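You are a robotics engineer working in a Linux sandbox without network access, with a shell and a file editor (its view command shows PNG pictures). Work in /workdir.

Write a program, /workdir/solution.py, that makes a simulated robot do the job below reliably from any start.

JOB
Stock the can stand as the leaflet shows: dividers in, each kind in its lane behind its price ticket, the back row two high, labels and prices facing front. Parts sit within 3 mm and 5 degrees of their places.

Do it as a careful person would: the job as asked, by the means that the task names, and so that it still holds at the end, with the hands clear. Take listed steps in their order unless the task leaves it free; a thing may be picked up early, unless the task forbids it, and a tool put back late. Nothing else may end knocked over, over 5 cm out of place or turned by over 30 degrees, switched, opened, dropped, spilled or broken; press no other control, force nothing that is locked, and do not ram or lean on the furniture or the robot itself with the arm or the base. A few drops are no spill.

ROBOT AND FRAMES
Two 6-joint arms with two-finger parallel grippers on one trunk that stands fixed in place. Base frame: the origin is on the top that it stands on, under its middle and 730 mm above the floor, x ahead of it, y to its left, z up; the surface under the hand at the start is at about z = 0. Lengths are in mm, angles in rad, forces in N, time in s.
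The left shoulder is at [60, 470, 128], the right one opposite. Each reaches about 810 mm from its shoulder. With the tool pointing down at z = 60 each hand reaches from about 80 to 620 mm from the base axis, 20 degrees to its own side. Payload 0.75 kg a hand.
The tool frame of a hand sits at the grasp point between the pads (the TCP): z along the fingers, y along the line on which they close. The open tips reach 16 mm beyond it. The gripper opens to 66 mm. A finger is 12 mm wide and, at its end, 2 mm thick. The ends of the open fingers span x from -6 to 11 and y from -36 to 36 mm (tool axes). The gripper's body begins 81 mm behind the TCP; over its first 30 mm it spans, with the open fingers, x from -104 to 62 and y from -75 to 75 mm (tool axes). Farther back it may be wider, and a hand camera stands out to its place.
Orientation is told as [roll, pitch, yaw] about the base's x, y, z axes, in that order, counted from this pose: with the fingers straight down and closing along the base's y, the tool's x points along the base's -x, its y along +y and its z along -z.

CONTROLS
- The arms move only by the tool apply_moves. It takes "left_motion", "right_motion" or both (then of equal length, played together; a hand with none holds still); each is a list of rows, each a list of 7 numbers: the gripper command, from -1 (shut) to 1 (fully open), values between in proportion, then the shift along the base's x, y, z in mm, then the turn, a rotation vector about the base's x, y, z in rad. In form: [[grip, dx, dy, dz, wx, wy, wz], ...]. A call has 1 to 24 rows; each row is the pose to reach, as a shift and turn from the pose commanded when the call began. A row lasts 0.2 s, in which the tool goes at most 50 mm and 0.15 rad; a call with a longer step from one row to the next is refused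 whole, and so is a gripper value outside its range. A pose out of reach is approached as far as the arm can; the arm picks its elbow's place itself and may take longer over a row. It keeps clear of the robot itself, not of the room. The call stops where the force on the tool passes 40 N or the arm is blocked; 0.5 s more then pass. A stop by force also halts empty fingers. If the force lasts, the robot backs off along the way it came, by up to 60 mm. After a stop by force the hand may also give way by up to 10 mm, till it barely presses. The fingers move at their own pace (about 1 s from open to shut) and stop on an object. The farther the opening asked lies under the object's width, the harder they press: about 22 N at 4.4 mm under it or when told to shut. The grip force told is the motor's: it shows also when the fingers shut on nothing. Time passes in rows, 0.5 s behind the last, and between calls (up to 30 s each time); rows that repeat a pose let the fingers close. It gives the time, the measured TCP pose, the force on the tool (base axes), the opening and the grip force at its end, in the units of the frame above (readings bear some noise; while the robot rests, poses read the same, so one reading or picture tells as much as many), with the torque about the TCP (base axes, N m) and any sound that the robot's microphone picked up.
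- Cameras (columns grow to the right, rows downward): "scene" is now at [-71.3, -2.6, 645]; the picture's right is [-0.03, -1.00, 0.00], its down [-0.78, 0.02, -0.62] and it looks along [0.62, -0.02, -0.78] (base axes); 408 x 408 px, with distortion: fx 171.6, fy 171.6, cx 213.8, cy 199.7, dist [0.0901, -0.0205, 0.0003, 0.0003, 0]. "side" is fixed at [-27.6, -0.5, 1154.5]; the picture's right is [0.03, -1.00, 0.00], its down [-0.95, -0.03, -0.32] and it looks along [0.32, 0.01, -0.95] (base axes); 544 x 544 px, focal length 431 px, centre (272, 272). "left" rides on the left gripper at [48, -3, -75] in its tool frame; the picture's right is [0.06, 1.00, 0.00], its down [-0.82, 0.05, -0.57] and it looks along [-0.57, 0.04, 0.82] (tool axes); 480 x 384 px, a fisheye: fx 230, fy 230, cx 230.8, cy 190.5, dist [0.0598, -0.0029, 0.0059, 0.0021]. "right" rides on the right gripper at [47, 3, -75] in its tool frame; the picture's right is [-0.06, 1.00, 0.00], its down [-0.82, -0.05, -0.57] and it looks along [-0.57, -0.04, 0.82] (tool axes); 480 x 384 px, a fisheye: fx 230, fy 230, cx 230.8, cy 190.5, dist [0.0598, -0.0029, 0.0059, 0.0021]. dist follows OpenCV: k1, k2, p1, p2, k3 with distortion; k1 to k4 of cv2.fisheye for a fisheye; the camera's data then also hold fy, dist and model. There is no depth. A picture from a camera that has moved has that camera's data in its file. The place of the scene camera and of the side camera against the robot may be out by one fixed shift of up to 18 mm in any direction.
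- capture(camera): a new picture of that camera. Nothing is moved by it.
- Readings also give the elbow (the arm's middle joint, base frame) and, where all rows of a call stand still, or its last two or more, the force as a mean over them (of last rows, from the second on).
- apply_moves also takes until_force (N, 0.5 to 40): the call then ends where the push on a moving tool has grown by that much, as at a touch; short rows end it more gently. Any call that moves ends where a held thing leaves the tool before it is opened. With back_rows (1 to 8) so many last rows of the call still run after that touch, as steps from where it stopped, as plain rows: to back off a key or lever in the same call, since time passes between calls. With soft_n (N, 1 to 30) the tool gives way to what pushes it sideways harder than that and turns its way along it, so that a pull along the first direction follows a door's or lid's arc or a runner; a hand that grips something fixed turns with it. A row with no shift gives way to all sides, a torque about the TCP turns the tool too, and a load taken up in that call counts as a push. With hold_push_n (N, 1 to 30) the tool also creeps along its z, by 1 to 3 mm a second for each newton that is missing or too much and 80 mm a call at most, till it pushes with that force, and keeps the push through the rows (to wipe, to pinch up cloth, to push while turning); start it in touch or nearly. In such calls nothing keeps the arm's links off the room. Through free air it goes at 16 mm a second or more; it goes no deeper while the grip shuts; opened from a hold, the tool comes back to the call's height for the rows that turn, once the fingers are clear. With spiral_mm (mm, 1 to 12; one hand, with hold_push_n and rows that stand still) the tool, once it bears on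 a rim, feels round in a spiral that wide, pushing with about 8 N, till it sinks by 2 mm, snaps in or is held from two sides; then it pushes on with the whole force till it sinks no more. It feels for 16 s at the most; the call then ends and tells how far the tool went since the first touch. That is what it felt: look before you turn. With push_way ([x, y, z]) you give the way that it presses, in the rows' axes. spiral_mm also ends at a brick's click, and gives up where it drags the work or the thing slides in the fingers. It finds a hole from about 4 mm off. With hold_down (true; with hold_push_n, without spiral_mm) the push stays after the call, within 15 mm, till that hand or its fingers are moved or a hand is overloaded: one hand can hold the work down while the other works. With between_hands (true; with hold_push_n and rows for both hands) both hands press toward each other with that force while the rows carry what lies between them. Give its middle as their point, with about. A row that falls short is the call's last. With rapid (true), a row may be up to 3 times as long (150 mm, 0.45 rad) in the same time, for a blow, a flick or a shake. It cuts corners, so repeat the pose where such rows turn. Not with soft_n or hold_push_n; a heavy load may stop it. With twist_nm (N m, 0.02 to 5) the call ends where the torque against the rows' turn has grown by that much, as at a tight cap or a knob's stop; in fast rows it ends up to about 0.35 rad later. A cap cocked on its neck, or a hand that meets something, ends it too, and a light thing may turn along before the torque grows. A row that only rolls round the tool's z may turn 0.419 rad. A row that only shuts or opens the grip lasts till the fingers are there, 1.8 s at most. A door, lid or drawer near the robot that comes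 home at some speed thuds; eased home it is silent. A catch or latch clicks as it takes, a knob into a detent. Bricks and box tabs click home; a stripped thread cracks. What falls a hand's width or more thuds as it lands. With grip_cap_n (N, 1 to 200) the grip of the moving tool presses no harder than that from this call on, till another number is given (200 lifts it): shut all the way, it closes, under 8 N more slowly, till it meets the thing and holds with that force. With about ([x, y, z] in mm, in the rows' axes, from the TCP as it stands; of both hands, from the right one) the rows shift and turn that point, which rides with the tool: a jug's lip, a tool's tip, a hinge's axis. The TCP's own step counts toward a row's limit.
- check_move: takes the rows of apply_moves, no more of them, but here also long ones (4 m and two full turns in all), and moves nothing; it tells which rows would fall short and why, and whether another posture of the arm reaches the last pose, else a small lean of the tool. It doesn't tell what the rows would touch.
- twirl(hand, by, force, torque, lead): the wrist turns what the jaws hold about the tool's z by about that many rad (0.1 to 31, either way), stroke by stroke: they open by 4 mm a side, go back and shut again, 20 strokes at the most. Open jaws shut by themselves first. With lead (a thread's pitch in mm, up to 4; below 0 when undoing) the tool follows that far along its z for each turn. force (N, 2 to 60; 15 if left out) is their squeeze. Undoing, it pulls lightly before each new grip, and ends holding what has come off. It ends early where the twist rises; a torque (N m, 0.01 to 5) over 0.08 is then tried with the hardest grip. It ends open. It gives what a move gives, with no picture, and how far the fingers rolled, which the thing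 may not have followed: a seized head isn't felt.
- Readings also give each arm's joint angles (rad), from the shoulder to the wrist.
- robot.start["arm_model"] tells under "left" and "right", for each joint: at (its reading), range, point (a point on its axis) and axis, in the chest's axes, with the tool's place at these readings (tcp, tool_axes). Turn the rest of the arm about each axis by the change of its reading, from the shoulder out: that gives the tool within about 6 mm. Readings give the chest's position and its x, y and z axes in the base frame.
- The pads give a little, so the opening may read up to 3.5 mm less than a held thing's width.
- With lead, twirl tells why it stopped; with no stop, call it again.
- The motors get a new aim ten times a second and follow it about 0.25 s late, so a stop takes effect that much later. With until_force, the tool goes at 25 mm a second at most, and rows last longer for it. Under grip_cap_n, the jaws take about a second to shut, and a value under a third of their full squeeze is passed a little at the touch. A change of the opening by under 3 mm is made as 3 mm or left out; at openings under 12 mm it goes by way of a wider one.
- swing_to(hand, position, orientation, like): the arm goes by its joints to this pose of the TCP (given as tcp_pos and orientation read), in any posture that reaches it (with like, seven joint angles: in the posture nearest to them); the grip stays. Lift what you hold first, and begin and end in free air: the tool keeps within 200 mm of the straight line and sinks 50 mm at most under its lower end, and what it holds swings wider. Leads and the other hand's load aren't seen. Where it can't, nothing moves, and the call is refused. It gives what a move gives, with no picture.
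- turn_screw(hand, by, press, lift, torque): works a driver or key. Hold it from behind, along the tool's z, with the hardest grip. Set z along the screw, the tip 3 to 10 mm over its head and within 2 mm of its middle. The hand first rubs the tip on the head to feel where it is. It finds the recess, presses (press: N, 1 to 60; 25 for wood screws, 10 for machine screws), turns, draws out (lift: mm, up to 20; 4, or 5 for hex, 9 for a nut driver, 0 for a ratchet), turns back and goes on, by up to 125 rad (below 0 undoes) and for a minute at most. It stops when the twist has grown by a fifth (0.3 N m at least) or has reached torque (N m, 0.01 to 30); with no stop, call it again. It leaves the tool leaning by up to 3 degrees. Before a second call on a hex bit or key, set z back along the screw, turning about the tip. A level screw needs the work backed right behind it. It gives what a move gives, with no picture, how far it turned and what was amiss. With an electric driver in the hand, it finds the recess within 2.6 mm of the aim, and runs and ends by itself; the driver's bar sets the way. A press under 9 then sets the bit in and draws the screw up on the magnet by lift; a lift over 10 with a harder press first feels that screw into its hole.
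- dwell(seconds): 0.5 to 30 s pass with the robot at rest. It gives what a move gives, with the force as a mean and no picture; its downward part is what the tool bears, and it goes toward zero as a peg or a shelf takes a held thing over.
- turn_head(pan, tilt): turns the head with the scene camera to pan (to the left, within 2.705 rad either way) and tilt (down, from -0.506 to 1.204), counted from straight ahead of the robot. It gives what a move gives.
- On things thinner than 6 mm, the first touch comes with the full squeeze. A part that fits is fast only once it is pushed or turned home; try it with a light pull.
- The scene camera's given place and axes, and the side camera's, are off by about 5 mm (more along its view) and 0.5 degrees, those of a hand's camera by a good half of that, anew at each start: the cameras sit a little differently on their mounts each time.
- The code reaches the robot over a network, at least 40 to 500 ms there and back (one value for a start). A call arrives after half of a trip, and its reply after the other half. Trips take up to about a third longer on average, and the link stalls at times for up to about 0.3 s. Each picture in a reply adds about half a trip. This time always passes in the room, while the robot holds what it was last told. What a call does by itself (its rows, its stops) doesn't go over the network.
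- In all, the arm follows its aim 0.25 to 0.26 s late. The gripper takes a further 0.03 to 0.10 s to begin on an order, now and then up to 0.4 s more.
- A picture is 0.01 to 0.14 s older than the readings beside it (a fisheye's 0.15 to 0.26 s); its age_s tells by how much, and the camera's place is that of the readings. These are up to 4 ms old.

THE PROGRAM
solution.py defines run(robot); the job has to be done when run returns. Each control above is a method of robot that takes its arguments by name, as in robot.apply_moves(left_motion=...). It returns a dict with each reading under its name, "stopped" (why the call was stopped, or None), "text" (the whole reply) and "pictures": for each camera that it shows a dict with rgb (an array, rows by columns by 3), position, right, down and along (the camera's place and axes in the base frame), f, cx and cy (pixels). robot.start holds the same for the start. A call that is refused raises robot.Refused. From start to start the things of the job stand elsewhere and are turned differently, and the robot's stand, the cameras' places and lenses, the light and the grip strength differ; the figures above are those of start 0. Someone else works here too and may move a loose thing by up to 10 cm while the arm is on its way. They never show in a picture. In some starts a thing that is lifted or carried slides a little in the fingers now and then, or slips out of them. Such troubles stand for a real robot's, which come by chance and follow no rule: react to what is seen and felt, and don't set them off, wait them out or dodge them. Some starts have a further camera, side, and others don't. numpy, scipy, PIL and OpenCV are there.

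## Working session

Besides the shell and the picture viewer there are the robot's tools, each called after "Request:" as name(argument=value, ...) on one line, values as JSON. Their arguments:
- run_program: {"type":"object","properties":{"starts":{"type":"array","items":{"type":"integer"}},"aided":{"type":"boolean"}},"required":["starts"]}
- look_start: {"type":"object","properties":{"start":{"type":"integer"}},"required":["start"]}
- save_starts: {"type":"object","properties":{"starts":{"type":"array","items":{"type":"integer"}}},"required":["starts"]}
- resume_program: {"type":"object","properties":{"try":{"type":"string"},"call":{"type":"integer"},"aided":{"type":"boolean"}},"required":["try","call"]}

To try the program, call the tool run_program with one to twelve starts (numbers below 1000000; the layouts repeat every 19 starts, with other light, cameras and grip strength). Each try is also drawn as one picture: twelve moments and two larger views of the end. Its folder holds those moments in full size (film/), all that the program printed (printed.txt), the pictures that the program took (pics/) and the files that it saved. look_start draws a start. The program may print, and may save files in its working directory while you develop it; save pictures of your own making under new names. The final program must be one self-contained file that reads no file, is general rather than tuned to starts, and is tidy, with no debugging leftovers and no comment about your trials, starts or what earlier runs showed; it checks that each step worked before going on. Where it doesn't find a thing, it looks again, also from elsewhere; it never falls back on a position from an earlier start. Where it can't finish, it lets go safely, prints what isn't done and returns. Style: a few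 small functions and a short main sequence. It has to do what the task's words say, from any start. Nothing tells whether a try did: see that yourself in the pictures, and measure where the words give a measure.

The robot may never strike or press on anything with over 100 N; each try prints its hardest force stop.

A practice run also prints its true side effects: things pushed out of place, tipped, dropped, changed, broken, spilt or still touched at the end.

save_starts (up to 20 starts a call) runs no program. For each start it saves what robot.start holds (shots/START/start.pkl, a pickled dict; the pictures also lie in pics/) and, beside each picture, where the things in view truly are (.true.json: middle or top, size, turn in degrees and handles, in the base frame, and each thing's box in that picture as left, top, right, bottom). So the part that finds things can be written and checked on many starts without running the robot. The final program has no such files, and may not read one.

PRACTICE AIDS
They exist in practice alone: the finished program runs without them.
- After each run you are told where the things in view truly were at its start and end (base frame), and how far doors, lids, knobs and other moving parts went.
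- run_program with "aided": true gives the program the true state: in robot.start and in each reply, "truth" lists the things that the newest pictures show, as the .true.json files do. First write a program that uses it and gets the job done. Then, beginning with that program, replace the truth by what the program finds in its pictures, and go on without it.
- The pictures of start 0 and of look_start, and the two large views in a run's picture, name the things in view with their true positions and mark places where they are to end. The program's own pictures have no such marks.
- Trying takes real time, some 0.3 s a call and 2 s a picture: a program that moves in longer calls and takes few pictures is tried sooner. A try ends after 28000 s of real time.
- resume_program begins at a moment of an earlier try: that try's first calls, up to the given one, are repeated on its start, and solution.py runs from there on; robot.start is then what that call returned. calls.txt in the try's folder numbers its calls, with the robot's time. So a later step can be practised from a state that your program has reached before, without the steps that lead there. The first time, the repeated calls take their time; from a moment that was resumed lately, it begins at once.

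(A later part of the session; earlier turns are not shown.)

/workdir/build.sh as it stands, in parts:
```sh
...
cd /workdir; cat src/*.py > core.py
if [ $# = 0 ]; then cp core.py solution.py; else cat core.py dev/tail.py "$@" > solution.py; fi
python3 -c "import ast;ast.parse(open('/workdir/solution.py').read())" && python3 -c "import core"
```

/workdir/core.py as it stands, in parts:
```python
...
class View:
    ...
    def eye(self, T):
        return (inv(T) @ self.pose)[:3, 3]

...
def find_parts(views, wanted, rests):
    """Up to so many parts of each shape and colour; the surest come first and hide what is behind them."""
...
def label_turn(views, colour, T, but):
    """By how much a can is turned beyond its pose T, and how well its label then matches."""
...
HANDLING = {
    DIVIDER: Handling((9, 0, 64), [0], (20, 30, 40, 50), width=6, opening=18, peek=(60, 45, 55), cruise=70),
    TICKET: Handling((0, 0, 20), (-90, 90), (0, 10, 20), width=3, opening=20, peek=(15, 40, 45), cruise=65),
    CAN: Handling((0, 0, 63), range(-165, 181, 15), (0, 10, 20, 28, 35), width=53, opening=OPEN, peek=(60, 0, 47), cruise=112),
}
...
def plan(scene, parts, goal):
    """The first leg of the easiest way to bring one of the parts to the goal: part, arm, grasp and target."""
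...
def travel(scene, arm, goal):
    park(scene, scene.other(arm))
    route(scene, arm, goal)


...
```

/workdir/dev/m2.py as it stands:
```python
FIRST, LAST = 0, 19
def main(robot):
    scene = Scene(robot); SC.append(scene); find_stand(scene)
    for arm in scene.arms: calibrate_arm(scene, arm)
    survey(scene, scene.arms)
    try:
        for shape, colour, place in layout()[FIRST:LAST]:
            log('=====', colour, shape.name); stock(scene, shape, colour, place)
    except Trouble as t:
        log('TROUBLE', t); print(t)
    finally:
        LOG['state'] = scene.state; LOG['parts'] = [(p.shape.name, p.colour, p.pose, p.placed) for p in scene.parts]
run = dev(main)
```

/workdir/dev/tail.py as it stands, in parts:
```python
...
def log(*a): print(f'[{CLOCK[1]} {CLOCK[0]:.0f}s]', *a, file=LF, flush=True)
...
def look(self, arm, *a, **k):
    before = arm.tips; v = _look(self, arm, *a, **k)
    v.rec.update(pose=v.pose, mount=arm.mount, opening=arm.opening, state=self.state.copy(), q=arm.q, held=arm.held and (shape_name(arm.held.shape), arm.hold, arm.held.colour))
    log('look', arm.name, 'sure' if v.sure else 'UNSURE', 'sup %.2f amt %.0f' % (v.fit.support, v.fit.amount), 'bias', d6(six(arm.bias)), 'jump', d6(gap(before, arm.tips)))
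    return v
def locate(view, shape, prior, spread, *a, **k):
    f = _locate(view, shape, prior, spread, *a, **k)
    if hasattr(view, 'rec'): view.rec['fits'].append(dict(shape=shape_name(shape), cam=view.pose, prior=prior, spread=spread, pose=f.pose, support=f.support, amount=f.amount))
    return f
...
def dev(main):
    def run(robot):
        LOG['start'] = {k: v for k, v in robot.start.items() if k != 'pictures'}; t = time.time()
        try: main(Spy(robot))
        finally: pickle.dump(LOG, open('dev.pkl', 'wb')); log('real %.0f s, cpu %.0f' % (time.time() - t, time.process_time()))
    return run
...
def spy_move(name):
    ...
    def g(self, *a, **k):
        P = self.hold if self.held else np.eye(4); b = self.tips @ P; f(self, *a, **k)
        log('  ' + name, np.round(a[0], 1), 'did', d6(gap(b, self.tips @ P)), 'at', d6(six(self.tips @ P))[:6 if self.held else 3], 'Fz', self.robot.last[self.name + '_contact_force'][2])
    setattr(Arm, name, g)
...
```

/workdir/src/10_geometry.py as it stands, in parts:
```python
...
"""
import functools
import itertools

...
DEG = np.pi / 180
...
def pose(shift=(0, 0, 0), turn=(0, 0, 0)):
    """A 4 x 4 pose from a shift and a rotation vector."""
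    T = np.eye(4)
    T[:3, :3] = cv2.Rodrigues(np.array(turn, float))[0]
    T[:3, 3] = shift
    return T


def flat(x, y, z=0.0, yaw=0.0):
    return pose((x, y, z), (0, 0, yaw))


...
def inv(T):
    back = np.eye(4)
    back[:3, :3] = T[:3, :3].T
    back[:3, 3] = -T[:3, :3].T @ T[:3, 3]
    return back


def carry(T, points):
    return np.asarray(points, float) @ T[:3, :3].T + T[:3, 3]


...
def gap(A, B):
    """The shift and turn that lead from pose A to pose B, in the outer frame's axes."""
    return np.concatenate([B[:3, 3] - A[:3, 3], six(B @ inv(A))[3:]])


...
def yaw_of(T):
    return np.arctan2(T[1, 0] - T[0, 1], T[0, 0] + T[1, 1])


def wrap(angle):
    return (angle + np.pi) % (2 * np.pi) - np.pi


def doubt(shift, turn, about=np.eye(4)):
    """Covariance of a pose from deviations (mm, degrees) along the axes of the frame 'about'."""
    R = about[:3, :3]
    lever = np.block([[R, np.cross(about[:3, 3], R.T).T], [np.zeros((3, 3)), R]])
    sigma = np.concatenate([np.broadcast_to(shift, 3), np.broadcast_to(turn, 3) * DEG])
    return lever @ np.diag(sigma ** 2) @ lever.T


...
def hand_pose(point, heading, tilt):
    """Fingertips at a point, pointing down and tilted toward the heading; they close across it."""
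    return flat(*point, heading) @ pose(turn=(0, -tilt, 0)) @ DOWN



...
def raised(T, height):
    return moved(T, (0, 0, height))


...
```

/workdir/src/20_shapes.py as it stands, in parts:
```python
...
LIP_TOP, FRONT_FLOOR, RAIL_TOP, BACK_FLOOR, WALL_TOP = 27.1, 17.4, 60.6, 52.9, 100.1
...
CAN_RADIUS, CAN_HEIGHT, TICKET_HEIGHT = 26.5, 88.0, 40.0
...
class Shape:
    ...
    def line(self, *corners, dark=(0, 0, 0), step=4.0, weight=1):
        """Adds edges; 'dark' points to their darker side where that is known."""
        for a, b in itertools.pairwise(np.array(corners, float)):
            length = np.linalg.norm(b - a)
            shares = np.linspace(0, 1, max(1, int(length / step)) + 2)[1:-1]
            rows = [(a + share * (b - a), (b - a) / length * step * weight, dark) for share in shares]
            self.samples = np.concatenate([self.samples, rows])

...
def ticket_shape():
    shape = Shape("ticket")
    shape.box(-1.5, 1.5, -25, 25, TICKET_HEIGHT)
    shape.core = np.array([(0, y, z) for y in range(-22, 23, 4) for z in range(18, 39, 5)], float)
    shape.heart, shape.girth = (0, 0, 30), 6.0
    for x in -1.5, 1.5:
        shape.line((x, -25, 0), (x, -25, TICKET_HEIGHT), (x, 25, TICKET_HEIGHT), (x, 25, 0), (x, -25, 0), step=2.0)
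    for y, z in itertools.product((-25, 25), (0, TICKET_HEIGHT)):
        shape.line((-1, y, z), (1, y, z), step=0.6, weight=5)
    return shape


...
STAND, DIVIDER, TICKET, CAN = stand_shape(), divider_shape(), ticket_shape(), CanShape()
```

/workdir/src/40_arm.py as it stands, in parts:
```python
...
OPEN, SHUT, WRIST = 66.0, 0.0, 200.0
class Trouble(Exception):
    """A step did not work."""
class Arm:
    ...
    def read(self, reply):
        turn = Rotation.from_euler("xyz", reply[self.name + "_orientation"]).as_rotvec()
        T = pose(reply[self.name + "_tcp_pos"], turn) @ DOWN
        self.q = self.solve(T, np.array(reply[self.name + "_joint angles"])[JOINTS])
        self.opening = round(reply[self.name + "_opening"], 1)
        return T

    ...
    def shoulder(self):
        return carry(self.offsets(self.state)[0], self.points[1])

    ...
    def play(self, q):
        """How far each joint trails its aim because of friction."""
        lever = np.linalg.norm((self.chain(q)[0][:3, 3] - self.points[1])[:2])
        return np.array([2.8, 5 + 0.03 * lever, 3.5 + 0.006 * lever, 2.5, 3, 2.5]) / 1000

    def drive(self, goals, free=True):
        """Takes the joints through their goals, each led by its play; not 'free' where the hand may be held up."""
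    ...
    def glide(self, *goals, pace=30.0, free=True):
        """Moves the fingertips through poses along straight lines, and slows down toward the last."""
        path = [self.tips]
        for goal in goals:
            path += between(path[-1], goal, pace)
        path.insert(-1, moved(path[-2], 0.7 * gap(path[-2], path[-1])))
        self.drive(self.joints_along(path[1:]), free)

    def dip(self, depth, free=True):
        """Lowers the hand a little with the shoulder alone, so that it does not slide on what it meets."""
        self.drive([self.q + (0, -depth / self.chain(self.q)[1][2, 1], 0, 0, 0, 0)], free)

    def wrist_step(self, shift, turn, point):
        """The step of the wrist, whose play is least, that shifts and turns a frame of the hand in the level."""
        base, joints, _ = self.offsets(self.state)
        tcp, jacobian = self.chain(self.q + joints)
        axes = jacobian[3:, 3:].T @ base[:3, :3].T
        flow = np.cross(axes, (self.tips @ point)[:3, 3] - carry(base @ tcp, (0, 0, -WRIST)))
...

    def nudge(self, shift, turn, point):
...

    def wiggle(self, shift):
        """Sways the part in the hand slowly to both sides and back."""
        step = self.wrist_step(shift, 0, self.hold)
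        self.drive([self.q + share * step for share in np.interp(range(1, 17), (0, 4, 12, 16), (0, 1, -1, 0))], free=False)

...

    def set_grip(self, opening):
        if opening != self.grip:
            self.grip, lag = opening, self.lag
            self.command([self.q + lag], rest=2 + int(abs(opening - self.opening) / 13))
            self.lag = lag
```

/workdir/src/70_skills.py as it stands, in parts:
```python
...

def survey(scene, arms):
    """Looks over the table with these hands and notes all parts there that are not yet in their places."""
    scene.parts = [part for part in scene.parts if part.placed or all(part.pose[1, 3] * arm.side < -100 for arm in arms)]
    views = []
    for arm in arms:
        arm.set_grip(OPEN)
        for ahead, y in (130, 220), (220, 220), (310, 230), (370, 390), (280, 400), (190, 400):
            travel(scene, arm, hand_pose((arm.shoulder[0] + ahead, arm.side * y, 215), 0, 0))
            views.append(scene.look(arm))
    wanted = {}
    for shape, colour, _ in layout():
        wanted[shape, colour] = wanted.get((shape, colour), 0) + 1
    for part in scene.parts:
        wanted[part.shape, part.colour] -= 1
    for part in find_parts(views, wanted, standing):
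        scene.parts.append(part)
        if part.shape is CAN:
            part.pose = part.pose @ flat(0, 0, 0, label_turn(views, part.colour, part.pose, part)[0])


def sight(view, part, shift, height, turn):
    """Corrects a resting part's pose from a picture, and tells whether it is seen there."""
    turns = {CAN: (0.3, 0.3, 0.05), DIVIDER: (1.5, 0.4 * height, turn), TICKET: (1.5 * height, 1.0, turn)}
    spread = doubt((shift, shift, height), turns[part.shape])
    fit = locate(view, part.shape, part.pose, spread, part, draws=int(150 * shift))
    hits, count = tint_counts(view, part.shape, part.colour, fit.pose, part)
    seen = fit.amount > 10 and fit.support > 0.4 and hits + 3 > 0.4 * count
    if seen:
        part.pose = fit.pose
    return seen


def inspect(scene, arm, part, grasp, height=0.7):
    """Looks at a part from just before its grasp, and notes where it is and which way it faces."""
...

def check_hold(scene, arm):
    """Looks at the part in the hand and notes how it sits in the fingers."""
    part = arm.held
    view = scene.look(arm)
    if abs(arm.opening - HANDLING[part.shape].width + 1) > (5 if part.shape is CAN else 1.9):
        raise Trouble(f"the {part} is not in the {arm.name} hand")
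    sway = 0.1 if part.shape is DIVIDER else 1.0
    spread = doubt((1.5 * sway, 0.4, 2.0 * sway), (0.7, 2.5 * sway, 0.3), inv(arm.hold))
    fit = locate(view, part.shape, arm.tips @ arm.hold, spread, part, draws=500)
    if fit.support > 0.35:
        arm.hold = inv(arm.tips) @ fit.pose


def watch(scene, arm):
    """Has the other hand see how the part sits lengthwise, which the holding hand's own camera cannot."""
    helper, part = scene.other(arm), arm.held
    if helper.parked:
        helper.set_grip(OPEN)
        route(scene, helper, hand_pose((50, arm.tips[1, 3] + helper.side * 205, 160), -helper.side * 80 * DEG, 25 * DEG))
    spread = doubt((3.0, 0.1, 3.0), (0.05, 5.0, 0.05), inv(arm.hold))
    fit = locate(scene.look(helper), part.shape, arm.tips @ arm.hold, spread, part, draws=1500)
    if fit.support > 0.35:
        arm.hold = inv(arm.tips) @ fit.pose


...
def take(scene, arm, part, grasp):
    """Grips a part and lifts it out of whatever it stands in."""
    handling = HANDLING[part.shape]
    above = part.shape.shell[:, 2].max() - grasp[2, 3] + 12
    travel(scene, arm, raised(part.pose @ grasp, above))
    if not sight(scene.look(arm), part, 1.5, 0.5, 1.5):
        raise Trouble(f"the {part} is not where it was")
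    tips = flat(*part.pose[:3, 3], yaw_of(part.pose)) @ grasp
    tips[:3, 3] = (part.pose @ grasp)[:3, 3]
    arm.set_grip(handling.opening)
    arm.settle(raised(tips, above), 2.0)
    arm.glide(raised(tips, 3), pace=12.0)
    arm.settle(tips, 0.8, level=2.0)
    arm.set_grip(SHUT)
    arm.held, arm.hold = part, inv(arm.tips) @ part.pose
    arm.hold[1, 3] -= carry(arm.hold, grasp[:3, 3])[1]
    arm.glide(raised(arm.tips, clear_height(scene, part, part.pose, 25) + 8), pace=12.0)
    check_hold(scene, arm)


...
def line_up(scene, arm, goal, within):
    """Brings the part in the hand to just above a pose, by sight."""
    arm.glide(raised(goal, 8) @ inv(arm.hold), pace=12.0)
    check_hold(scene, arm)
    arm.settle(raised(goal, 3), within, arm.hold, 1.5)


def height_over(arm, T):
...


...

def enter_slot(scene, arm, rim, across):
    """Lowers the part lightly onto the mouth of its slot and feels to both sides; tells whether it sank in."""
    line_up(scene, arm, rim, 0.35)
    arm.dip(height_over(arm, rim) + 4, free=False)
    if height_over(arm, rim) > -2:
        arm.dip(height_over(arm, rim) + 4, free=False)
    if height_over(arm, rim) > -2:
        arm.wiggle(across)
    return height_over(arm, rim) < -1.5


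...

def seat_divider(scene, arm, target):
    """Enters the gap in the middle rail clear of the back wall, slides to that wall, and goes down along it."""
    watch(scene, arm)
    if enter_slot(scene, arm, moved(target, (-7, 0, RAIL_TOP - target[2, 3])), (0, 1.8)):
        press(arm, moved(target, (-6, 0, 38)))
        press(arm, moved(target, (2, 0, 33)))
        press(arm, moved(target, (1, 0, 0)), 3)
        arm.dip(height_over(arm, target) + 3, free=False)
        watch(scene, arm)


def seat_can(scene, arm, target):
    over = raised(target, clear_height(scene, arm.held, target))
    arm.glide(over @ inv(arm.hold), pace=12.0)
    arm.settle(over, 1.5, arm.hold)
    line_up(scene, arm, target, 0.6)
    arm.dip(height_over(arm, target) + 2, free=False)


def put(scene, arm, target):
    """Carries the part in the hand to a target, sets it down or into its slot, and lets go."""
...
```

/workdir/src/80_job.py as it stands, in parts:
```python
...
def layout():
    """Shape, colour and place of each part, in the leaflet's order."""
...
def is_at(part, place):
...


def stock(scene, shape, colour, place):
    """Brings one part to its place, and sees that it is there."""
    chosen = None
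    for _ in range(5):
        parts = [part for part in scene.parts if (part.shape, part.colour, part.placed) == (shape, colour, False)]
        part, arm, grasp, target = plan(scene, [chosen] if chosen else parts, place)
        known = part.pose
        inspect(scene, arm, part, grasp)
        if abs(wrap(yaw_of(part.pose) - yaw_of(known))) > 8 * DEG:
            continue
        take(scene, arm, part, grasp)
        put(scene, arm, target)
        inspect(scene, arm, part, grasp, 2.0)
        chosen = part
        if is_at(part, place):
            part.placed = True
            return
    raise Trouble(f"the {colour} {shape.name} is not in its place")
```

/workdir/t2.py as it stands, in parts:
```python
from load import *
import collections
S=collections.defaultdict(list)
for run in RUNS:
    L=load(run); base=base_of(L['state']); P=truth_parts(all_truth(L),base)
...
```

View /workdir/v/a.png

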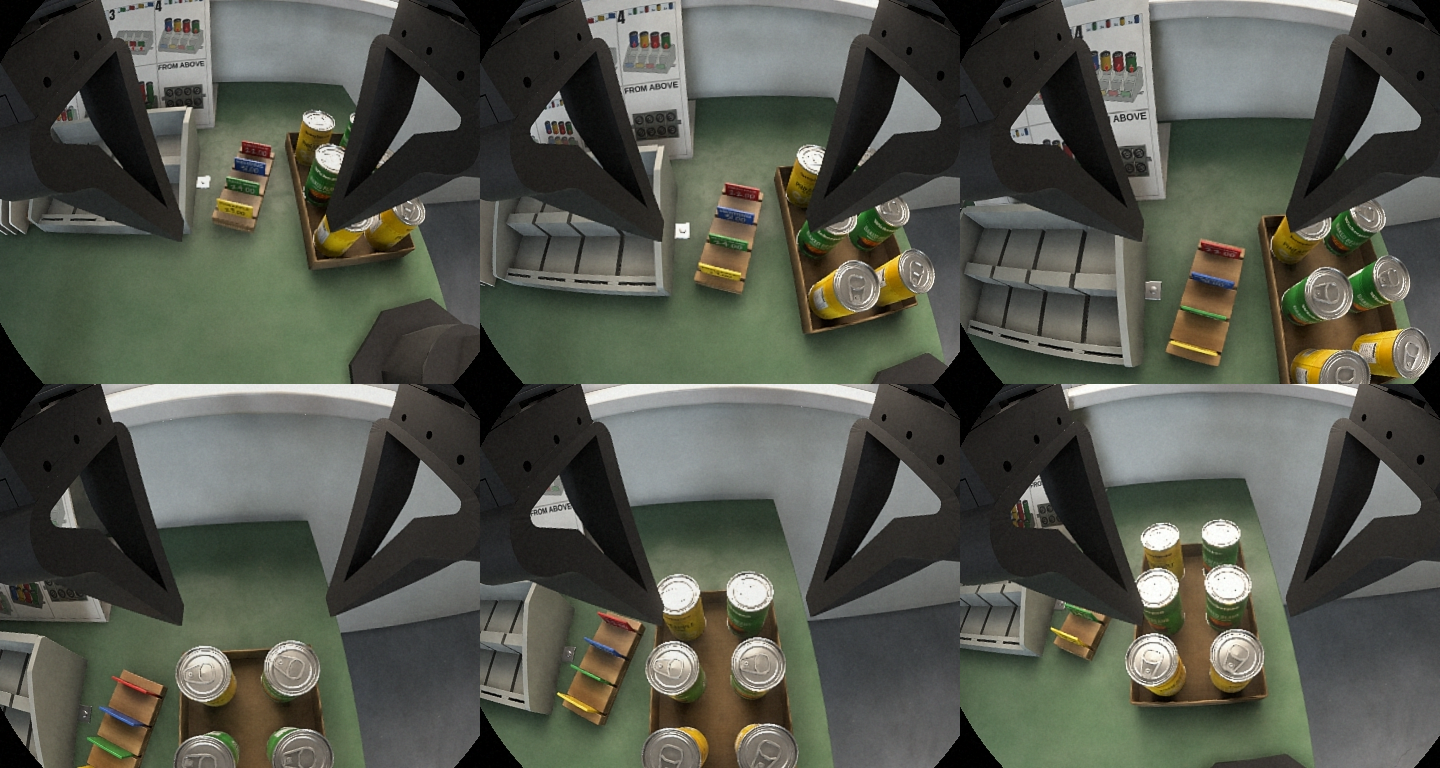

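```bash
cd /workdir && python3 - <<'E'
import re
def sub(p,*pairs):
    s=open(p).read()
    for a,b in pairs:
        assert a in s,(p,a)
        s=s.replace(a,b)
    open(p,'w').write(s)
sub('src/20_shapes.py',
("shape.line((x, -25, 0), (x, -25, TICKET_HEIGHT), (x, 25, TICKET_HEIGHT), (x, 25, 0), (x, -25, 0), step=2.0)",
 "shape.line((x, -25, 13), (x, -25, TICKET_HEIGHT), (x, 25, TICKET_HEIGHT), (x, 25, 13), step=2.0)"),
("""    for y, z in itertools.product((-25, 25), (0, TICKET_HEIGHT)):
        shape.line((-1, y, z), (1, y, z), step=0.6, weight=5)""",
"""    for y in -25, 25:
        shape.line((-1, y, TICKET_HEIGHT), (1, y, TICKET_HEIGHT), step=0.6, weight=5)"""))
p='src/40_arm.py'; s=open(p).read()
s=s.replace("np.array([2.8, 5 + 0.03 * lever, 3.5 + 0.006 * lever, 2.5, 3, 2.5])","np.array([2.5, 4 + 0.027 * lever, 3 + 0.004 * lever, 2, 2.2, 2])")
a=s.index('    def wiggle'); b=s.index('    def set_grip')
s=s[:a]+'''    def wiggle(self, middle, sway):
        """Sways the part in the hand slowly to both sides of a point, and ends there."""
        to_middle = self.wrist_step(middle - (self.tips @ self.hold)[:2, 3], 0, self.hold)
        step = self.wrist_step(sway, 0, self.hold)
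        step *= 1 if step @ to_middle > 0 else -1
        shares = np.interp(range(1, 23), (0, 6, 17, 22), (0, 1, -1, 0))
        self.drive([self.q + min(1, (i + 1) / 6) * to_middle + share * step for i, share in enumerate(shares)], free=False)

    def settle(self, goal, within, point=np.eye(4)):
        """Corrects until the frame 'point' of the hand is about that near (mm) to the goal, seen from above."""
        far = 0
        for _ in range(7):
            miss = gap(self.tips @ point, goal)
            far += np.linalg.norm(miss[:3]) > 7
            if far > 3:
                raise Trouble(f"the {self.name} hand does not get to where it is sent")
            if np.hypot(*miss[:2]) > 4.5 or abs(miss[2]) > 10 or np.hypot(*miss[3:5]) > 1.8 * DEG:
                self.glide(goal @ inv(point), pace=12.0)
            elif abs(miss[2]) > 3.5:
                self.dip(-0.8 * miss[2])
            elif np.hypot(*miss[:2]) > within or abs(miss[5]) > within * DEG:
                self.nudge(0.85 * miss[:2], miss[5], point)
            else:
                return

'''+s[b:]
open(p,'w').write(s)

p='src/70_skills.py'; s=open(p).read()
a=s.index('def survey'); b=s.index('def sight')
s=s[:a]+'''def survey(scene, arms, height=200):
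    """Looks over the table with these hands and notes all parts there that are not yet in their places."""
    views = []
    for arm in arms:
        arm.set_grip(OPEN)
        for ahead, y in (130, 220), (220, 220), (310, 230), (370, 390), (280, 400), (190, 400):
            travel(scene, arm, hand_pose((arm.shoulder[0] + ahead, arm.side * y, height), 0, 0))
            views.append(scene.look(arm))
    scene.parts = [part for part in scene.parts if part.placed or all(part.pose[1, 3] * arm.side < -100 for arm in arms)]
    for view in views:
        view.around = [thing for thing in view.around if thing[0] is STAND or thing[0] in scene.parts]
    wanted = collections.Counter((shape, colour) for shape, colour, _ in layout())
    wanted.subtract((part.shape, part.colour) for part in scene.parts)
    for part in find_parts(views, wanted, standing):
        scene.parts.append(part)
        if part.shape is CAN:
            part.pose = part.pose @ flat(0, 0, 0, label_turn(views, part.colour, part.pose, part)[0])


'''+s[b:]
a=s.index('def check_hold'); b=s.index('def watch')
s=s[:a]+'''def squared(shape, hold):
    """A part's pose in the hand, made to lie evenly between the pads."""
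    across = hold[1, :3] * (1, 1, 0) if shape is CAN else hold[1, :3].round()
    hold = pose(turn=np.cross(hold[:3, :3] @ across, (0, 1, 0))) @ hold
    hold[1, 3] = 0
    return hold


def check_hold(scene, arm):
    """Looks at the part in the hand and notes how it sits in the fingers."""
    part = arm.held
    view = scene.look(arm)
    if abs(arm.opening - HANDLING[part.shape].width + 1) > (5 if part.shape is CAN else 1.9):
        raise Trouble(f"the {part} is not in the {arm.name} hand")
    arm.hold = squared(part.shape, arm.hold)
    sway = 0.1 if part.shape is DIVIDER else 1.0
    spread = doubt((1.5 * sway, 0.25, 2.0 * sway), (0.15, 2.5 * sway, 0.15), inv(arm.hold))
    fit = locate(view, part.shape, arm.tips @ arm.hold, spread, part, draws=500)
    if fit.support > 0.35:
        arm.hold = inv(arm.tips) @ fit.pose


'''+s[b:]
s=s.replace('''    arm.glide(raised(tips, 3), pace=12.0)
    arm.settle(tips, 0.8, level=2.0)
''','''    arm.glide(raised(tips, 2), pace=12.0)
    arm.settle(tips, 1.0)
''')
s=s.replace('''    arm.hold[1, 3] -= carry(arm.hold, grasp[:3, 3])[1]
''','')
s=s.replace('''    arm.glide(raised(goal, 8) @ inv(arm.hold), pace=12.0)
    check_hold(scene, arm)
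    arm.settle(raised(goal, 3), within, arm.hold, 1.5)
''','''    arm.glide(raised(goal, 9) @ inv(arm.hold), pace=12.0)
    check_hold(scene, arm)
    arm.settle(raised(goal, 5), within, arm.hold)
''')
a=s.index('def enter_slot'); b=s.index('def seat_divider')
s=s[:a]+'''def lean_on(arm, T, excess):
    """Lowers the part to T and a little beyond, so that it bears lightly on what is there."""
    arm.dip(height_over(arm, T) + excess, free=False)
    if height_over(arm, T) > 1.5:
        arm.dip(height_over(arm, T) + excess + 2, free=False)


def enter_slot(scene, arm, rim, across):
    """Lowers the part onto the mouth of its slot and feels to both sides; tells whether it sank in."""
    line_up(scene, arm, rim, 0.6)
    lean_on(arm, rim, 6)
    for reach in 2.0, 3.0:
        if height_over(arm, rim) > -2:
            arm.dip(height_over(arm, rim) + 6, free=False)
        if height_over(arm, rim) > -2:
            arm.wiggle(rim[:2, 3], reach * np.array(across))
    return height_over(arm, rim) <= -2


def seat_ticket(scene, arm, target):
    if enter_slot(scene, arm, raised(target, LIP_TOP - target[2, 3]), (1, 0)):
        arm.wiggle(target[:2, 3], (0, 2.0))
        lean_on(arm, target, 4)
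        check_hold(scene, arm)


'''+s[b:]
s=s.replace("RAIL_TOP - target[2, 3])), (0, 1.8)):","RAIL_TOP - target[2, 3])), (0, 1)):")
s=s.replace("        arm.dip(height_over(arm, target) + 3, free=False)\n","        lean_on(arm, target, 3)\n")
s=s.replace('''    line_up(scene, arm, target, 0.6)
    arm.dip(height_over(arm, target) + 2, free=False)
''','''    line_up(scene, arm, target, 0.8)
    lean_on(arm, target, 3)
''')
open(p,'w').write(s)
sub('src/10_geometry.py',("import functools\n","import collections\nimport functools\n"))

p='src/80_job.py'; s=open(p).read()
a=s.index('def stock')
s=s[:a]+'''def loose(scene, shape, colour):
    return [part for part in scene.parts if (part.shape, part.colour, part.placed) == (shape, colour, False)]


def bring(scene, parts, place):
    """Brings one of the parts to the place, by way of a stopover where that is needed, and sees that it is there."""
    for _ in range(5):
        part, arm, grasp, target = plan(scene, parts, place)
        known = part.pose
        inspect(scene, arm, part, grasp)
        if abs(wrap(yaw_of(part.pose) - yaw_of(known))) < 8 * DEG:
            take(scene, arm, part, grasp)
            put(scene, arm, target)
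            inspect(scene, arm, part, grasp, 2.0)
            parts, part.placed = [part], is_at(part, place)
            if part.placed:
                return
    raise Trouble(f"the {part} is not in its place")


def stock(scene, shape, colour, place):
    for height in 150, 220, None:
        try:
            if not loose(scene, shape, colour):
                raise Trouble(f"no {colour} {shape.name} was found")
            return bring(scene, loose(scene, shape, colour), place)
        except Trouble as trouble:
            print(trouble)
            if not height or scene.left.held or scene.right.held:
                raise
            survey(scene, scene.arms, height)
'''
open(p,'w').write(s)
p='dev/tail.py'; s=open(p).read()
s=s.replace("log('  ' + name, np.round(a[0], 1)","log('  ' + name, np.round(a[-1 if name == 'wiggle' else 0], 1)")
s+='''_print = print
def print(*a, **k):
    if not k: log('PRINT', *a)
    _print(*a, **k)
'''
open(p,'w').write(s)
E
./build.sh dev/m2.py
```

```text
(no output)
```

Request:
run_program(starts=[1,14,0,7], aided=true)

```text
start 1: the program ran to its end; ended at 656 s after 349 calls; force stops 0; side effects: cs ticket pineapple is still touched; picture: runs/015_start1/film.png
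truly, at the start (base frame, mm): divider middle [371.0, 228.0, 52.0], turned -79.0 degrees; divider middle [377.0, 201.0, 52.0], turned -79.0 degrees; divider middle [382.0, 173.0, 52.0], turned -79.0 degrees; blue price ticket middle [284.0, -231.0, 27.0], turned -102.0 degrees; yellow price ticket middle [206.0, -214.0, 27.0], turned -102.0 degrees; red price ticket middle [323.0, -239.0, 27.0], turned -102.0 degrees; green price ticket middle [245.0, -223.0, 27.0], turned -102.0 degrees; herring can middle [249.0, 425.0, 48.0], turned -63.0 degrees; pineapple can middle [241.0, -489.0, 48.0], turned -50.0 degrees; tomato paste can middle [322.0, 333.0, 48.0], turned -95.0 degrees; baked beans can middle [323.0, -480.0, 48.0], turned -107.0 degrees; herring can middle [405.0, 324.0, 48.0], turned -145.0 degrees; pineapple can middle [396.0, -388.0, 48.0], turned -96.0 degrees; tomato paste can middle [331.0, 416.0, 48.0], turned -106.0 degrees; baked beans can middle [406.0, -470.0, 48.0], turned -133.0 degrees; herring can middle [414.0, 406.0, 48.0], turned -146.0 degrees
truly, at the end (base frame, mm): divider middle [388.0, -98.0, 53.0], turned -90.0 degrees; divider middle [388.0, -30.0, 53.0], turned -90.0 degrees; divider middle [388.0, 38.0, 53.0], turned -90.0 degrees; blue price ticket middle [306.0, 72.0, 34.0], turned -90.0 degrees; yellow price ticket middle [308.0, 2.0, 79.0], turned -90.0 degrees; red price ticket middle [321.0, -239.0, 27.0], turned -102.0 degrees; green price ticket middle [243.0, -223.0, 27.0], turned -102.0 degrees; herring can middle [249.0, 425.0, 48.0], turned -63.0 degrees; pineapple can middle [241.0, -489.0, 48.0], turned -50.0 degrees; tomato paste can middle [322.0, 333.0, 48.0], turned -95.0 degrees; baked beans can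 middle [323.0, -480.0, 48.0], turned -107.0 degrees; herring can middle [405.0, 324.0, 48.0], turned -145.0 degrees; pineapple can middle [396.0, -388.0, 48.0], turned -96.0 degrees; tomato paste can middle [331.0, 416.0, 48.0], turned -106.0 degrees; baked beans can middle [406.0, -470.0, 48.0], turned -133.0 degrees; herring can middle [414.0, 406.0, 48.0], turned -146.0 degrees
the yellow ticket does not go into its place
the yellow ticket does not go into its place

start 14: the program ran to its end; ended at 781 s after 487 calls; force stops 0; side effects: cs ticket paste is still touched; picture: runs/015_start14/film.png
truly, at the start (base frame, mm): divider middle [351.0, 214.0, 52.0], turned -86.0 degrees; divider middle [354.0, 186.0, 52.0], turned -86.0 degrees; divider middle [356.0, 158.0, 52.0], turned -86.0 degrees; blue price ticket middle [393.0, -260.0, 27.0], turned -108.0 degrees; yellow price ticket middle [317.0, -236.0, 27.0], turned -108.0 degrees; red price ticket middle [432.0, -273.0, 27.0], turned -108.0 degrees; green price ticket middle [355.0, -248.0, 27.0], turned -108.0 degrees; herring can middle [247.0, 422.0, 48.0], turned -60.0 degrees; pineapple can middle [273.0, -455.0, 48.0], turned -56.0 degrees; tomato paste can middle [325.0, 335.0, 48.0], turned -92.0 degrees; baked beans can middle [356.0, -454.0, 48.0], turned -113.0 degrees; herring can middle [408.0, 330.0, 48.0], turned -142.0 degrees; pineapple can middle [438.0, -371.0, 48.0], turned -103.0 degrees; tomato paste can middle [330.0, 418.0, 48.0], turned -103.0 degrees; baked beans can middle [439.0, -454.0, 48.0], turned -140.0 degrees; herring can middle [413.0, 413.0, 48.0], turned -143.0 degrees
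truly, at the end (base frame, mm): divider middle [388.0, -98.0, 53.0], turned -90.0 degrees; divider middle [388.0, -30.0, 53.0], turned -90.0 degrees; divider middle [388.0, 38.0, 53.0], turned -90.0 degrees; blue price ticket middle [306.0, 72.0, 34.0], turned -90.0 degrees; yellow price ticket middle [306.0, 3.0, 34.0], turned -90.0 degrees; red price ticket middle [306.0, -67.0, 73.0], turned -90.0 degrees; green price ticket middle [352.0, -248.0, 27.0], turned -109.0 degrees; herring can middle [247.0, 422.0, 48.0], turned -60.0 degrees; pineapple can middle [273.0, -455.0, 48.0], turned -56.0 degrees; tomato paste can middle [325.0, 335.0, 48.0], turned -92.0 degrees; baked beans can middle [356.0, -454.0, 48.0], turned -113.0 degrees; herring can middle [408.0, 330.0, 48.0], turned -142.0 degrees; pineapple can middle [438.0, -371.0, 48.0], turned -103.0 degrees; tomato paste can middle [330.0, 418.0, 48.0], turned -103.0 degrees; baked beans can middle [439.0, -454.0, 48.0], turned -140.0 degrees; herring can middle [413.0, 413.0, 48.0], turned -143.0 degrees
the red ticket does not go into its place
the red ticket does not go into its place

start 0: the program ran to its end; ended at 260 s after 156 calls; force stops 0; side effects: cs divider is still touched; picture: runs/015_start0/film.png
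truly, at the start (base frame, mm): divider middle [401.0, 224.0, 52.0], turned -102.0 degrees; divider middle [396.0, 197.0, 52.0], turned -102.0 degrees; divider middle [390.0, 169.0, 52.0], turned -102.0 degrees; blue price ticket middle [357.0, -237.0, 27.0], turned -107.0 degrees; yellow price ticket middle [280.0, -214.0, 27.0], turned -107.0 degrees; red price ticket middle [395.0, -248.0, 27.0], turned -107.0 degrees; green price ticket middle [318.0, -225.0, 27.0], turned -107.0 degrees; herring can middle [222.0, 390.0, 48.0], turned -57.0 degrees; pineapple can middle [353.0, -453.0, 48.0], turned -62.0 degrees; tomato paste can middle [304.0, 306.0, 48.0], turned -89.0 degrees; baked beans can middle [435.0, -462.0, 48.0], turned -120.0 degrees; herring can middle [387.0, 305.0, 48.0], turned -140.0 degrees; pineapple can middle [527.0, -389.0, 48.0], turned -109.0 degrees; tomato paste can middle [305.0, 389.0, 48.0], turned -101.0 degrees; baked beans can middle [518.0, -471.0, 48.0], turned -146.0 degrees; herring can middle [388.0, 388.0, 48.0], turned -140.0 degrees
truly, at the end (base frame, mm): divider middle [401.0, 224.0, 52.0], turned -102.0 degrees; divider middle [396.0, 197.0, 52.0], turned -102.0 degrees; divider middle [380.0, 37.0, 148.0], turned -90.0 degrees; blue price ticket middle [357.0, -237.0, 27.0], turned -107.0 degrees; yellow price ticket middle [280.0, -214.0, 27.0], turned -107.0 degrees; red price ticket middle [395.0, -248.0, 27.0], turned -107.0 degrees; green price ticket middle [318.0, -225.0, 27.0], turned -107.0 degrees; herring can middle [222.0, 390.0, 48.0], turned -57.0 degrees; pineapple can middle [353.0, -453.0, 48.0], turned -62.0 degrees; tomato paste can middle [304.0, 306.0, 48.0], turned -89.0 degrees; baked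 beans can middle [435.0, -462.0, 48.0], turned -120.0 degrees; herring can middle [387.0, 305.0, 48.0], turned -140.0 degrees; pineapple can middle [527.0, -389.0, 48.0], turned -109.0 degrees; tomato paste can middle [305.0, 389.0, 48.0], turned -101.0 degrees; baked beans can middle [518.0, -471.0, 48.0], turned -146.0 degrees; herring can middle [388.0, 388.0, 48.0], turned -140.0 degrees
the white divider does not go into its place
the white divider does not go into its place

start 7: the program ran to its end; ended at 878 s after 561 calls; force stops 1, the hardest at 41 N; side effects: cs pineapple low is still touched; cs pineapple high is still touched; picture: runs/015_start7/film.png
truly, at the start (base frame, mm): divider middle [383.0, 159.0, 52.0], turned -85.0 degrees; divider middle [385.0, 131.0, 52.0], turned -85.0 degrees; divider middle [388.0, 103.0, 52.0], turned -85.0 degrees; blue price ticket middle [302.0, -333.0, 27.0], turned -91.0 degrees; yellow price ticket middle [222.0, -332.0, 27.0], turned -91.0 degrees; red price ticket middle [342.0, -334.0, 27.0], turned -91.0 degrees; green price ticket middle [262.0, -333.0, 27.0], turned -91.0 degrees; herring can middle [269.0, 358.0, 48.0], turned -51.0 degrees; pineapple can middle [255.0, -505.0, 48.0], turned -56.0 degrees; tomato paste can middle [359.0, 282.0, 48.0], turned -83.0 degrees; baked beans can middle [338.0, -505.0, 48.0], turned -113.0 degrees; herring can middle [442.0, 290.0, 48.0], turned -134.0 degrees; pineapple can middle [420.0, -421.0, 48.0], turned -102.0 degrees; tomato paste can middle [352.0, 365.0, 48.0], turned -95.0 degrees; baked beans can middle [421.0, -504.0, 48.0], turned -140.0 degrees; herring can middle [434.0, 373.0, 48.0], turned -134.0 degrees
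truly, at the end (base frame, mm): divider middle [388.0, -148.0, 53.0], turned -90.0 degrees; divider middle [387.0, -80.0, 53.0], turned -90.0 degrees; divider middle [388.0, -12.0, 53.0], turned -90.0 degrees; blue price ticket middle [306.0, 22.0, 34.0], turned -90.0 degrees; yellow price ticket middle [306.0, -47.0, 34.0], turned -90.0 degrees; red price ticket middle [305.0, -115.0, 34.0], turned -90.0 degrees; green price ticket middle [306.0, -182.0, 34.0], turned -90.0 degrees; herring can middle [423.0, 24.0, 97.0], turned -93.0 degrees; pineapple can middle [428.0, -46.0, 97.0], turned -87.0 degrees; tomato paste can middle [359.0, 282.0, 48.0], turned -83.0 degrees; baked beans can middle [338.0, -504.0, 48.0], turned -113.0 degrees; herring can middle [442.0, 290.0, 48.0], turned -134.0 degrees; pineapple can middle [420.0, -421.0, 48.0], turned -102.0 degrees; tomato paste can middle [352.0, 365.0, 48.0], turned -95.0 degrees; baked beans can middle [421.0, -504.0, 48.0], turned -140.0 degrees; herring can middle [434.0, 373.0, 48.0], turned -134.0 degrees
the yellow can is not in its place
the right arm was stopped: stopped in row 3 (right hand): the force on the tool passed its limit at 41 N (the readings are from after the stop); the commanded pose is now the measured one
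the right arm was stopped: stopped in row 3 (right hand): the force on the tool passed its limit at 41 N (the readings are from after the stop); the commanded pose is now the measured one
```

```bash
cd /workdir && cat > lg <<'E'
#!/bin/bash
# lg run from to [exclude regex] [width]
awk -F'[][ ]' -v a=$2 -v b=$3 '$2>=a && $2<=b' runs/$1/dev.txt | grep -Ev "${4:-look}" | sed -E 's/ +/ /g; s/\[ /[/g; s/ [0-9]+s\]/]/' | cut -c1-${5:-150}
E
chmod +x lg; for s in 1 14 0 7; do echo $s $(grep -c wiggle runs/015_start$s/dev.txt) $(grep ENTER runs/015_start$s/dev.txt | awk '{print $1 substr($5,1,1) substr($6,1,1)}'); done; ./lg 015_start0 62 112
```

```text
1 12 [78dT [98dT [114dT [149dT [190dT [221dT [251tT [282tT [294tT [310tT [326tT [344tT
14 25 [70dT [101dT [134dT [168dT [202tT [235tF [243tT [272tT [307tT [340tF [354tT [386tT [401tT [435tF [444tT [456tT [471tT [482tT
0 3 [75dT [96dT [115dT [136dT [150dT
7 9 [70dT [108dT [145dT [182dT [220dT [238dT [269tT [281tT [311tT [340tT [373tT
[62] glide right [50. -140.4 160. ] miss [-2.5 -0.4 -6.2 -0.2 1.1 0.3] op 66.1 F [-5.5, -4.2, -0.7]
[63] hold sup 0.70 amt 85 op 5.2 step [3.2 -0. 4.5 0. 0. -0. ] pose [86.2 64.4 109. -0.1 -1. -0.3] TRUE [382. 35. 153.] yaw 0 tilt 1 z 107.0
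[64] glide left [94.6 68.4 138.1] miss [-0.1 0.4 -4. 0.5 0.1 -0.2] op 5.2 F [0.6, -2.8, 4.2]
[65] hold sup 0.74 amt 64 op 5.2 step [-0.1 -0.1 0. 0. -0.1 0. ] pose [84.5 69.6 65.7 0.5 -0. -0.2] TRUE [381. 39. 112.] yaw 0 tilt 1 z 66.0
[66] nudge [-0. -1.2] did [-1.1 -0.8 -2.9 -0.3 0.4 0.4] at [83.4 68.8 62.8 0.2 0.4 0.1] Fz 2.8
[67] nudge [0.9 -0.5] did [1.9 0.5 0.3 0.1 -0.4 0.1] at [85.2 69.3 63.1 0.3 0. 0.2] Fz 3.0
[68] nudge [-0.7 -0.9] did [0.2 -0.3 -0.3 0. -0. -0.2] at [85.4 69. 62.8 0.3 0. 0. ] Fz 3.1
[69] nudge [-0.8 -0.7] did [-2.2 -1.3 -1.3 -0.2 0.5 0.1] at [83.3 67.7 61.5 0. 0.5 0.1] Fz 2.4
[70] dip -3.3 did [-0.5 0.7 -0.1 0.1 0.1 -0. ] at [82.8 68.5 61.4 0.1 0.6 0.1] Fz -5.8
[71] dip -3.3 did [0.6 -0.7 2. -0.3 -0.2 -0.1] at [83.5 67.8 63.4 -0.2 0.4 -0. ] Fz -1.6
[72] nudge [0.8 0.4] did [0.2 0. 0.5 0. -0. -0. ] at [83.7 67.8 63.9 -0.2 0.4 -0. ] Fz -2.6
[73] dip 9.3 did [1.1 0.6 -2.6 0.3 -0.3 -0. ] at [84.8 68.4 61.4 0.2 0.1 -0.1] Fz 3.5
[74] dip 6.8 did [-0.3 0.2 -0.4 0.1 0.1 0.1] at [84.5 68.6 61. 0.3 0.2 0. ] Fz 3.5
[75] wiggle [0. 2.] did [0.5 0.4 -2.6 0.2 0.1 -0. ] at [85. 69. 58.4 0.4 0.3 -0. ] Fz 1.2
[75] ENTER white divider True
[76] glide left [95.6 68.3 114.5] miss [0.5 -0. 3.1 -0.1 -0.2 -0.1] op 5.2 F [1.1, -2.8, 3.1]
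[77] glide left [103.6 68.3 109.5] miss [-2.4 -0.3 6.5 -0.6 -0.4 -0.1] op 5.2 F [-6.6, 7.2, 1.1]
[78] glide left [102.6 68.3 73.5] miss [-1.6 -0.3 7.4 -0.7 -0.5 0. ] op 5.2 F [0.2, -2.2, 3.6]
[79] dip 7.3 did [-0.1 0.3 -0.5 0.1 0.1 -0.1] at [91.4 67.3 11.8 -0.7 -0.4 -0.1] Fz 1.6
[80] dip 8.8 did [0.3 0.1 -0.3 0. -0. 0. ] at [91.7 67.4 11.5 -0.6 -0.4 -0. ] Fz 2.2
[80] WATCH
[81] hold sup 0.43 amt 63 op 5.2 step [-2.3 0. -2.4 0. -0.2 0. ] pose [92.5 67.4 14.8 -0.6 -0.6 -0. ] TRUE [388. 38. 58.] yaw 0 tilt 0 z 13.0
[82] glide left [94. 68.3 173.2] miss [0.5 -2.6 6.7 -0.4 -0.6 0.1] op 5.2 F [-0.3, -0.2, -4.1]
[83] hold sup 0.68 amt 65 op 5.2 step [0.1 -0.1 0. -0. 0. 0. ] pose [85.1 65.1 115.2 -0.3 -0.5 -0. ] TRUE [381. 35. 158.] yaw 0 tilt 0 z 113.0
[83] WATCH
[84] hold sup 0.72 amt 86 op 5.2 step [1.4 -0. 1. 0. 0.5 -0. ] pose [84.5 65.1 113.6 -0.3 -0.1 -0. ] TRUE [381. 35. 158.] yaw 0 tilt 0 z 113.0
[85] glide left [94.1 68.4 136.5] miss [-0.2 2. -0.9 0.1 0. -0.4] op 5.2 F [1.7, -4.6, 4.6]
[86] hold sup 0.72 amt 63 op 5.2 step [-0. -0. 0. 0. -0. 0.] pose [84.4 70.8 69.1 0.1 0.1 -0.4] TRUE [380. 41. 114.] yaw 0 tilt 0 z 68.0
[87] dip 2.8 did [-0.5 -0.8 -3.1 -0.3 -0. 0.2] at [83.9 70. 66. -0.2 0.1 -0.3] Fz 2.7
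[88] nudge [0.5 -1.5] did [-0.3 0.6 -2.6 0.2 0.2 0.2] at [83.6 70.6 63.4 0. 0.2 -0. ] Fz -2.1
[89] nudge [0.8 -2. ] did [1.3 -0.8 0.3 -0.2 -0.2 0.1] at [84.9 69.8 63.7 -0.1 0.1 0.1] Fz 0.1
[90] nudge [-0.4 -1.3] did [-0.1 -0.4 -0.2 -0.1 0. 0. ] at [84.8 69.3 63.5 -0.3 0.1 0.1] Fz -1.4
[91] nudge [-0.3 -1. ] did [-0.1 -2.4 -0.2 -0.5 0.1 -0.1] at [84.7 66.9 63.3 -0.8 0.1 -0. ] Fz 0.8
[92] nudge [-0.2 1.1] did [-0. 0.1 -0.2 0. 0. 0. ] at [84.7 67. 63.1 -0.8 0.1 -0. ] Fz 0.5
[93] nudge [-0.2 1. ] did [-0.8 2. -0.2 0.4 0.1 0.3] at [83.9 69. 62.9 -0.3 0.3 0.2] Fz -1.3
[94] dip 8.3 did [-0.5 0.3 -1.8 0.3 0.2 -0.3] at [83.4 69.3 61.1 -0.1 0.5 -0.1] Fz 2.8
[95] dip 6.5 did [0.1 -0. -0. 0. -0. 0. ] at [83.5 69.3 61.1 -0. 0.5 -0.1] Fz 2.3
[96] wiggle [0. 2.] did [-0.3 -1.1 -5.3 0.2 0.1 -0.2] at [83.3 68.2 55.8 0.2 0.6 -0.3] Fz 1.6
[96] ENTER white divider True
[97] glide left [95.1 68.3 112.9] miss [0.6 -1. 4.6 -0.4 0.1 -0.3] op 5.2 F [0.9, -2.3, 3.8]
[98] glide left [103.1 68.3 107.9] miss [-1.8 -1.2 4.6 -0.6 -0. 0. ] op 5.2 F [-8.1, 10.2, 1.1]
[99] glide left [102.1 68.3 71.9] miss [-0.8 -1.2 5.2 -0.8 0.1 -0.3] op 5.2 F [-1.9, -0.8, 4.5]
[100] dip 5.3 did [-0. 0.1 -0.5 -0. 0. 0. ] at [91.4 66.3 9.8 -0.8 0.1 -0.3] Fz 2.6
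[101] dip 6.8 did [-0.2 -0. -0.7 -0. 0. 0.1] at [91.2 66.2 9.1 -0.8 0.1 -0.2] Fz 3.6
[101] WATCH
[102] hold sup 0.45 amt 54 op 5.2 step [-2.4 0. -1.1 0. 0.1 0. ] pose [92.8 66.3 11.3 -0.8 0.2 -0.2] TRUE [388. 38. 54.] yaw 0 tilt 0 z 9.0
[103] glide left [92.5 68.3 172.7] miss [1.4 -4.2 -2. -0.3 0.2 -0.1] op 5.2 F [-0.6, 1.0, -5.8]
[104] hold sup 0.61 amt 66 op 5.2 step [-0. -0.2 0. -0. -0. 0.1] pose [85.3 63.8 107. -0.3 0.1 -0.2] TRUE [380. 34. 149.] yaw 0 tilt 0 z 104.0
[104] WATCH
[105] hold sup 0.66 amt 86 op 5.2 step [2.1 -0. 1.1 0. -0.4 -0. ] pose [84.1 63.8 105. -0.3 -0.2 -0.2] TRUE [380. 34. 150.] yaw 0 tilt 0 z 104.0
[106] glide left [94.1 68.4 136.3] miss [-0.4 1.3 3.3 0.1 -0. 0.1] op 5.2 F [3.3, -6.7, 2.7]
[107] hold sup 0.77 amt 64 op 5.2 step [-0. -0.1 0. 0. -0. 0.1] pose [84.4 70. 73.3 0. -0. 0.1] TRUE [380. 40. 117.] yaw 0 tilt 1 z 72.0
[108] dip 6.1 did [-0.7 1. -4.2 0.2 0.1 -0.1] at [83.7 71. 69.1 0.2 0. -0. ] Fz 1.9
[109] nudge [0.6 -2.3] did [0.3 -0.9 -0.5 -0.1 0. -0.1] at [84. 70.1 68.6 0.1 0. -0.1] Fz 1.5
[110] nudge [0.4 -1.6] did [1. -3.1 -1.6 -0.7 -0.2 -0. ] at [85. 66.9 67. -0.6 -0.1 -0.1] Fz 0.0
[111] nudge [-0.5 1.1] did [-0.7 1.9 -0.3 0.3 0.1 0.1] at [84.3 68.8 66.7 -0.2 -0.1 -0. ] Fz -0.2
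[112] nudge [0.1 -0.5] did [0. 0.3 -0.1 0.1 0. 0.2] at [84.3 69.1 66.6 -0.1 -0.1 0.2] Fz -2.5
```

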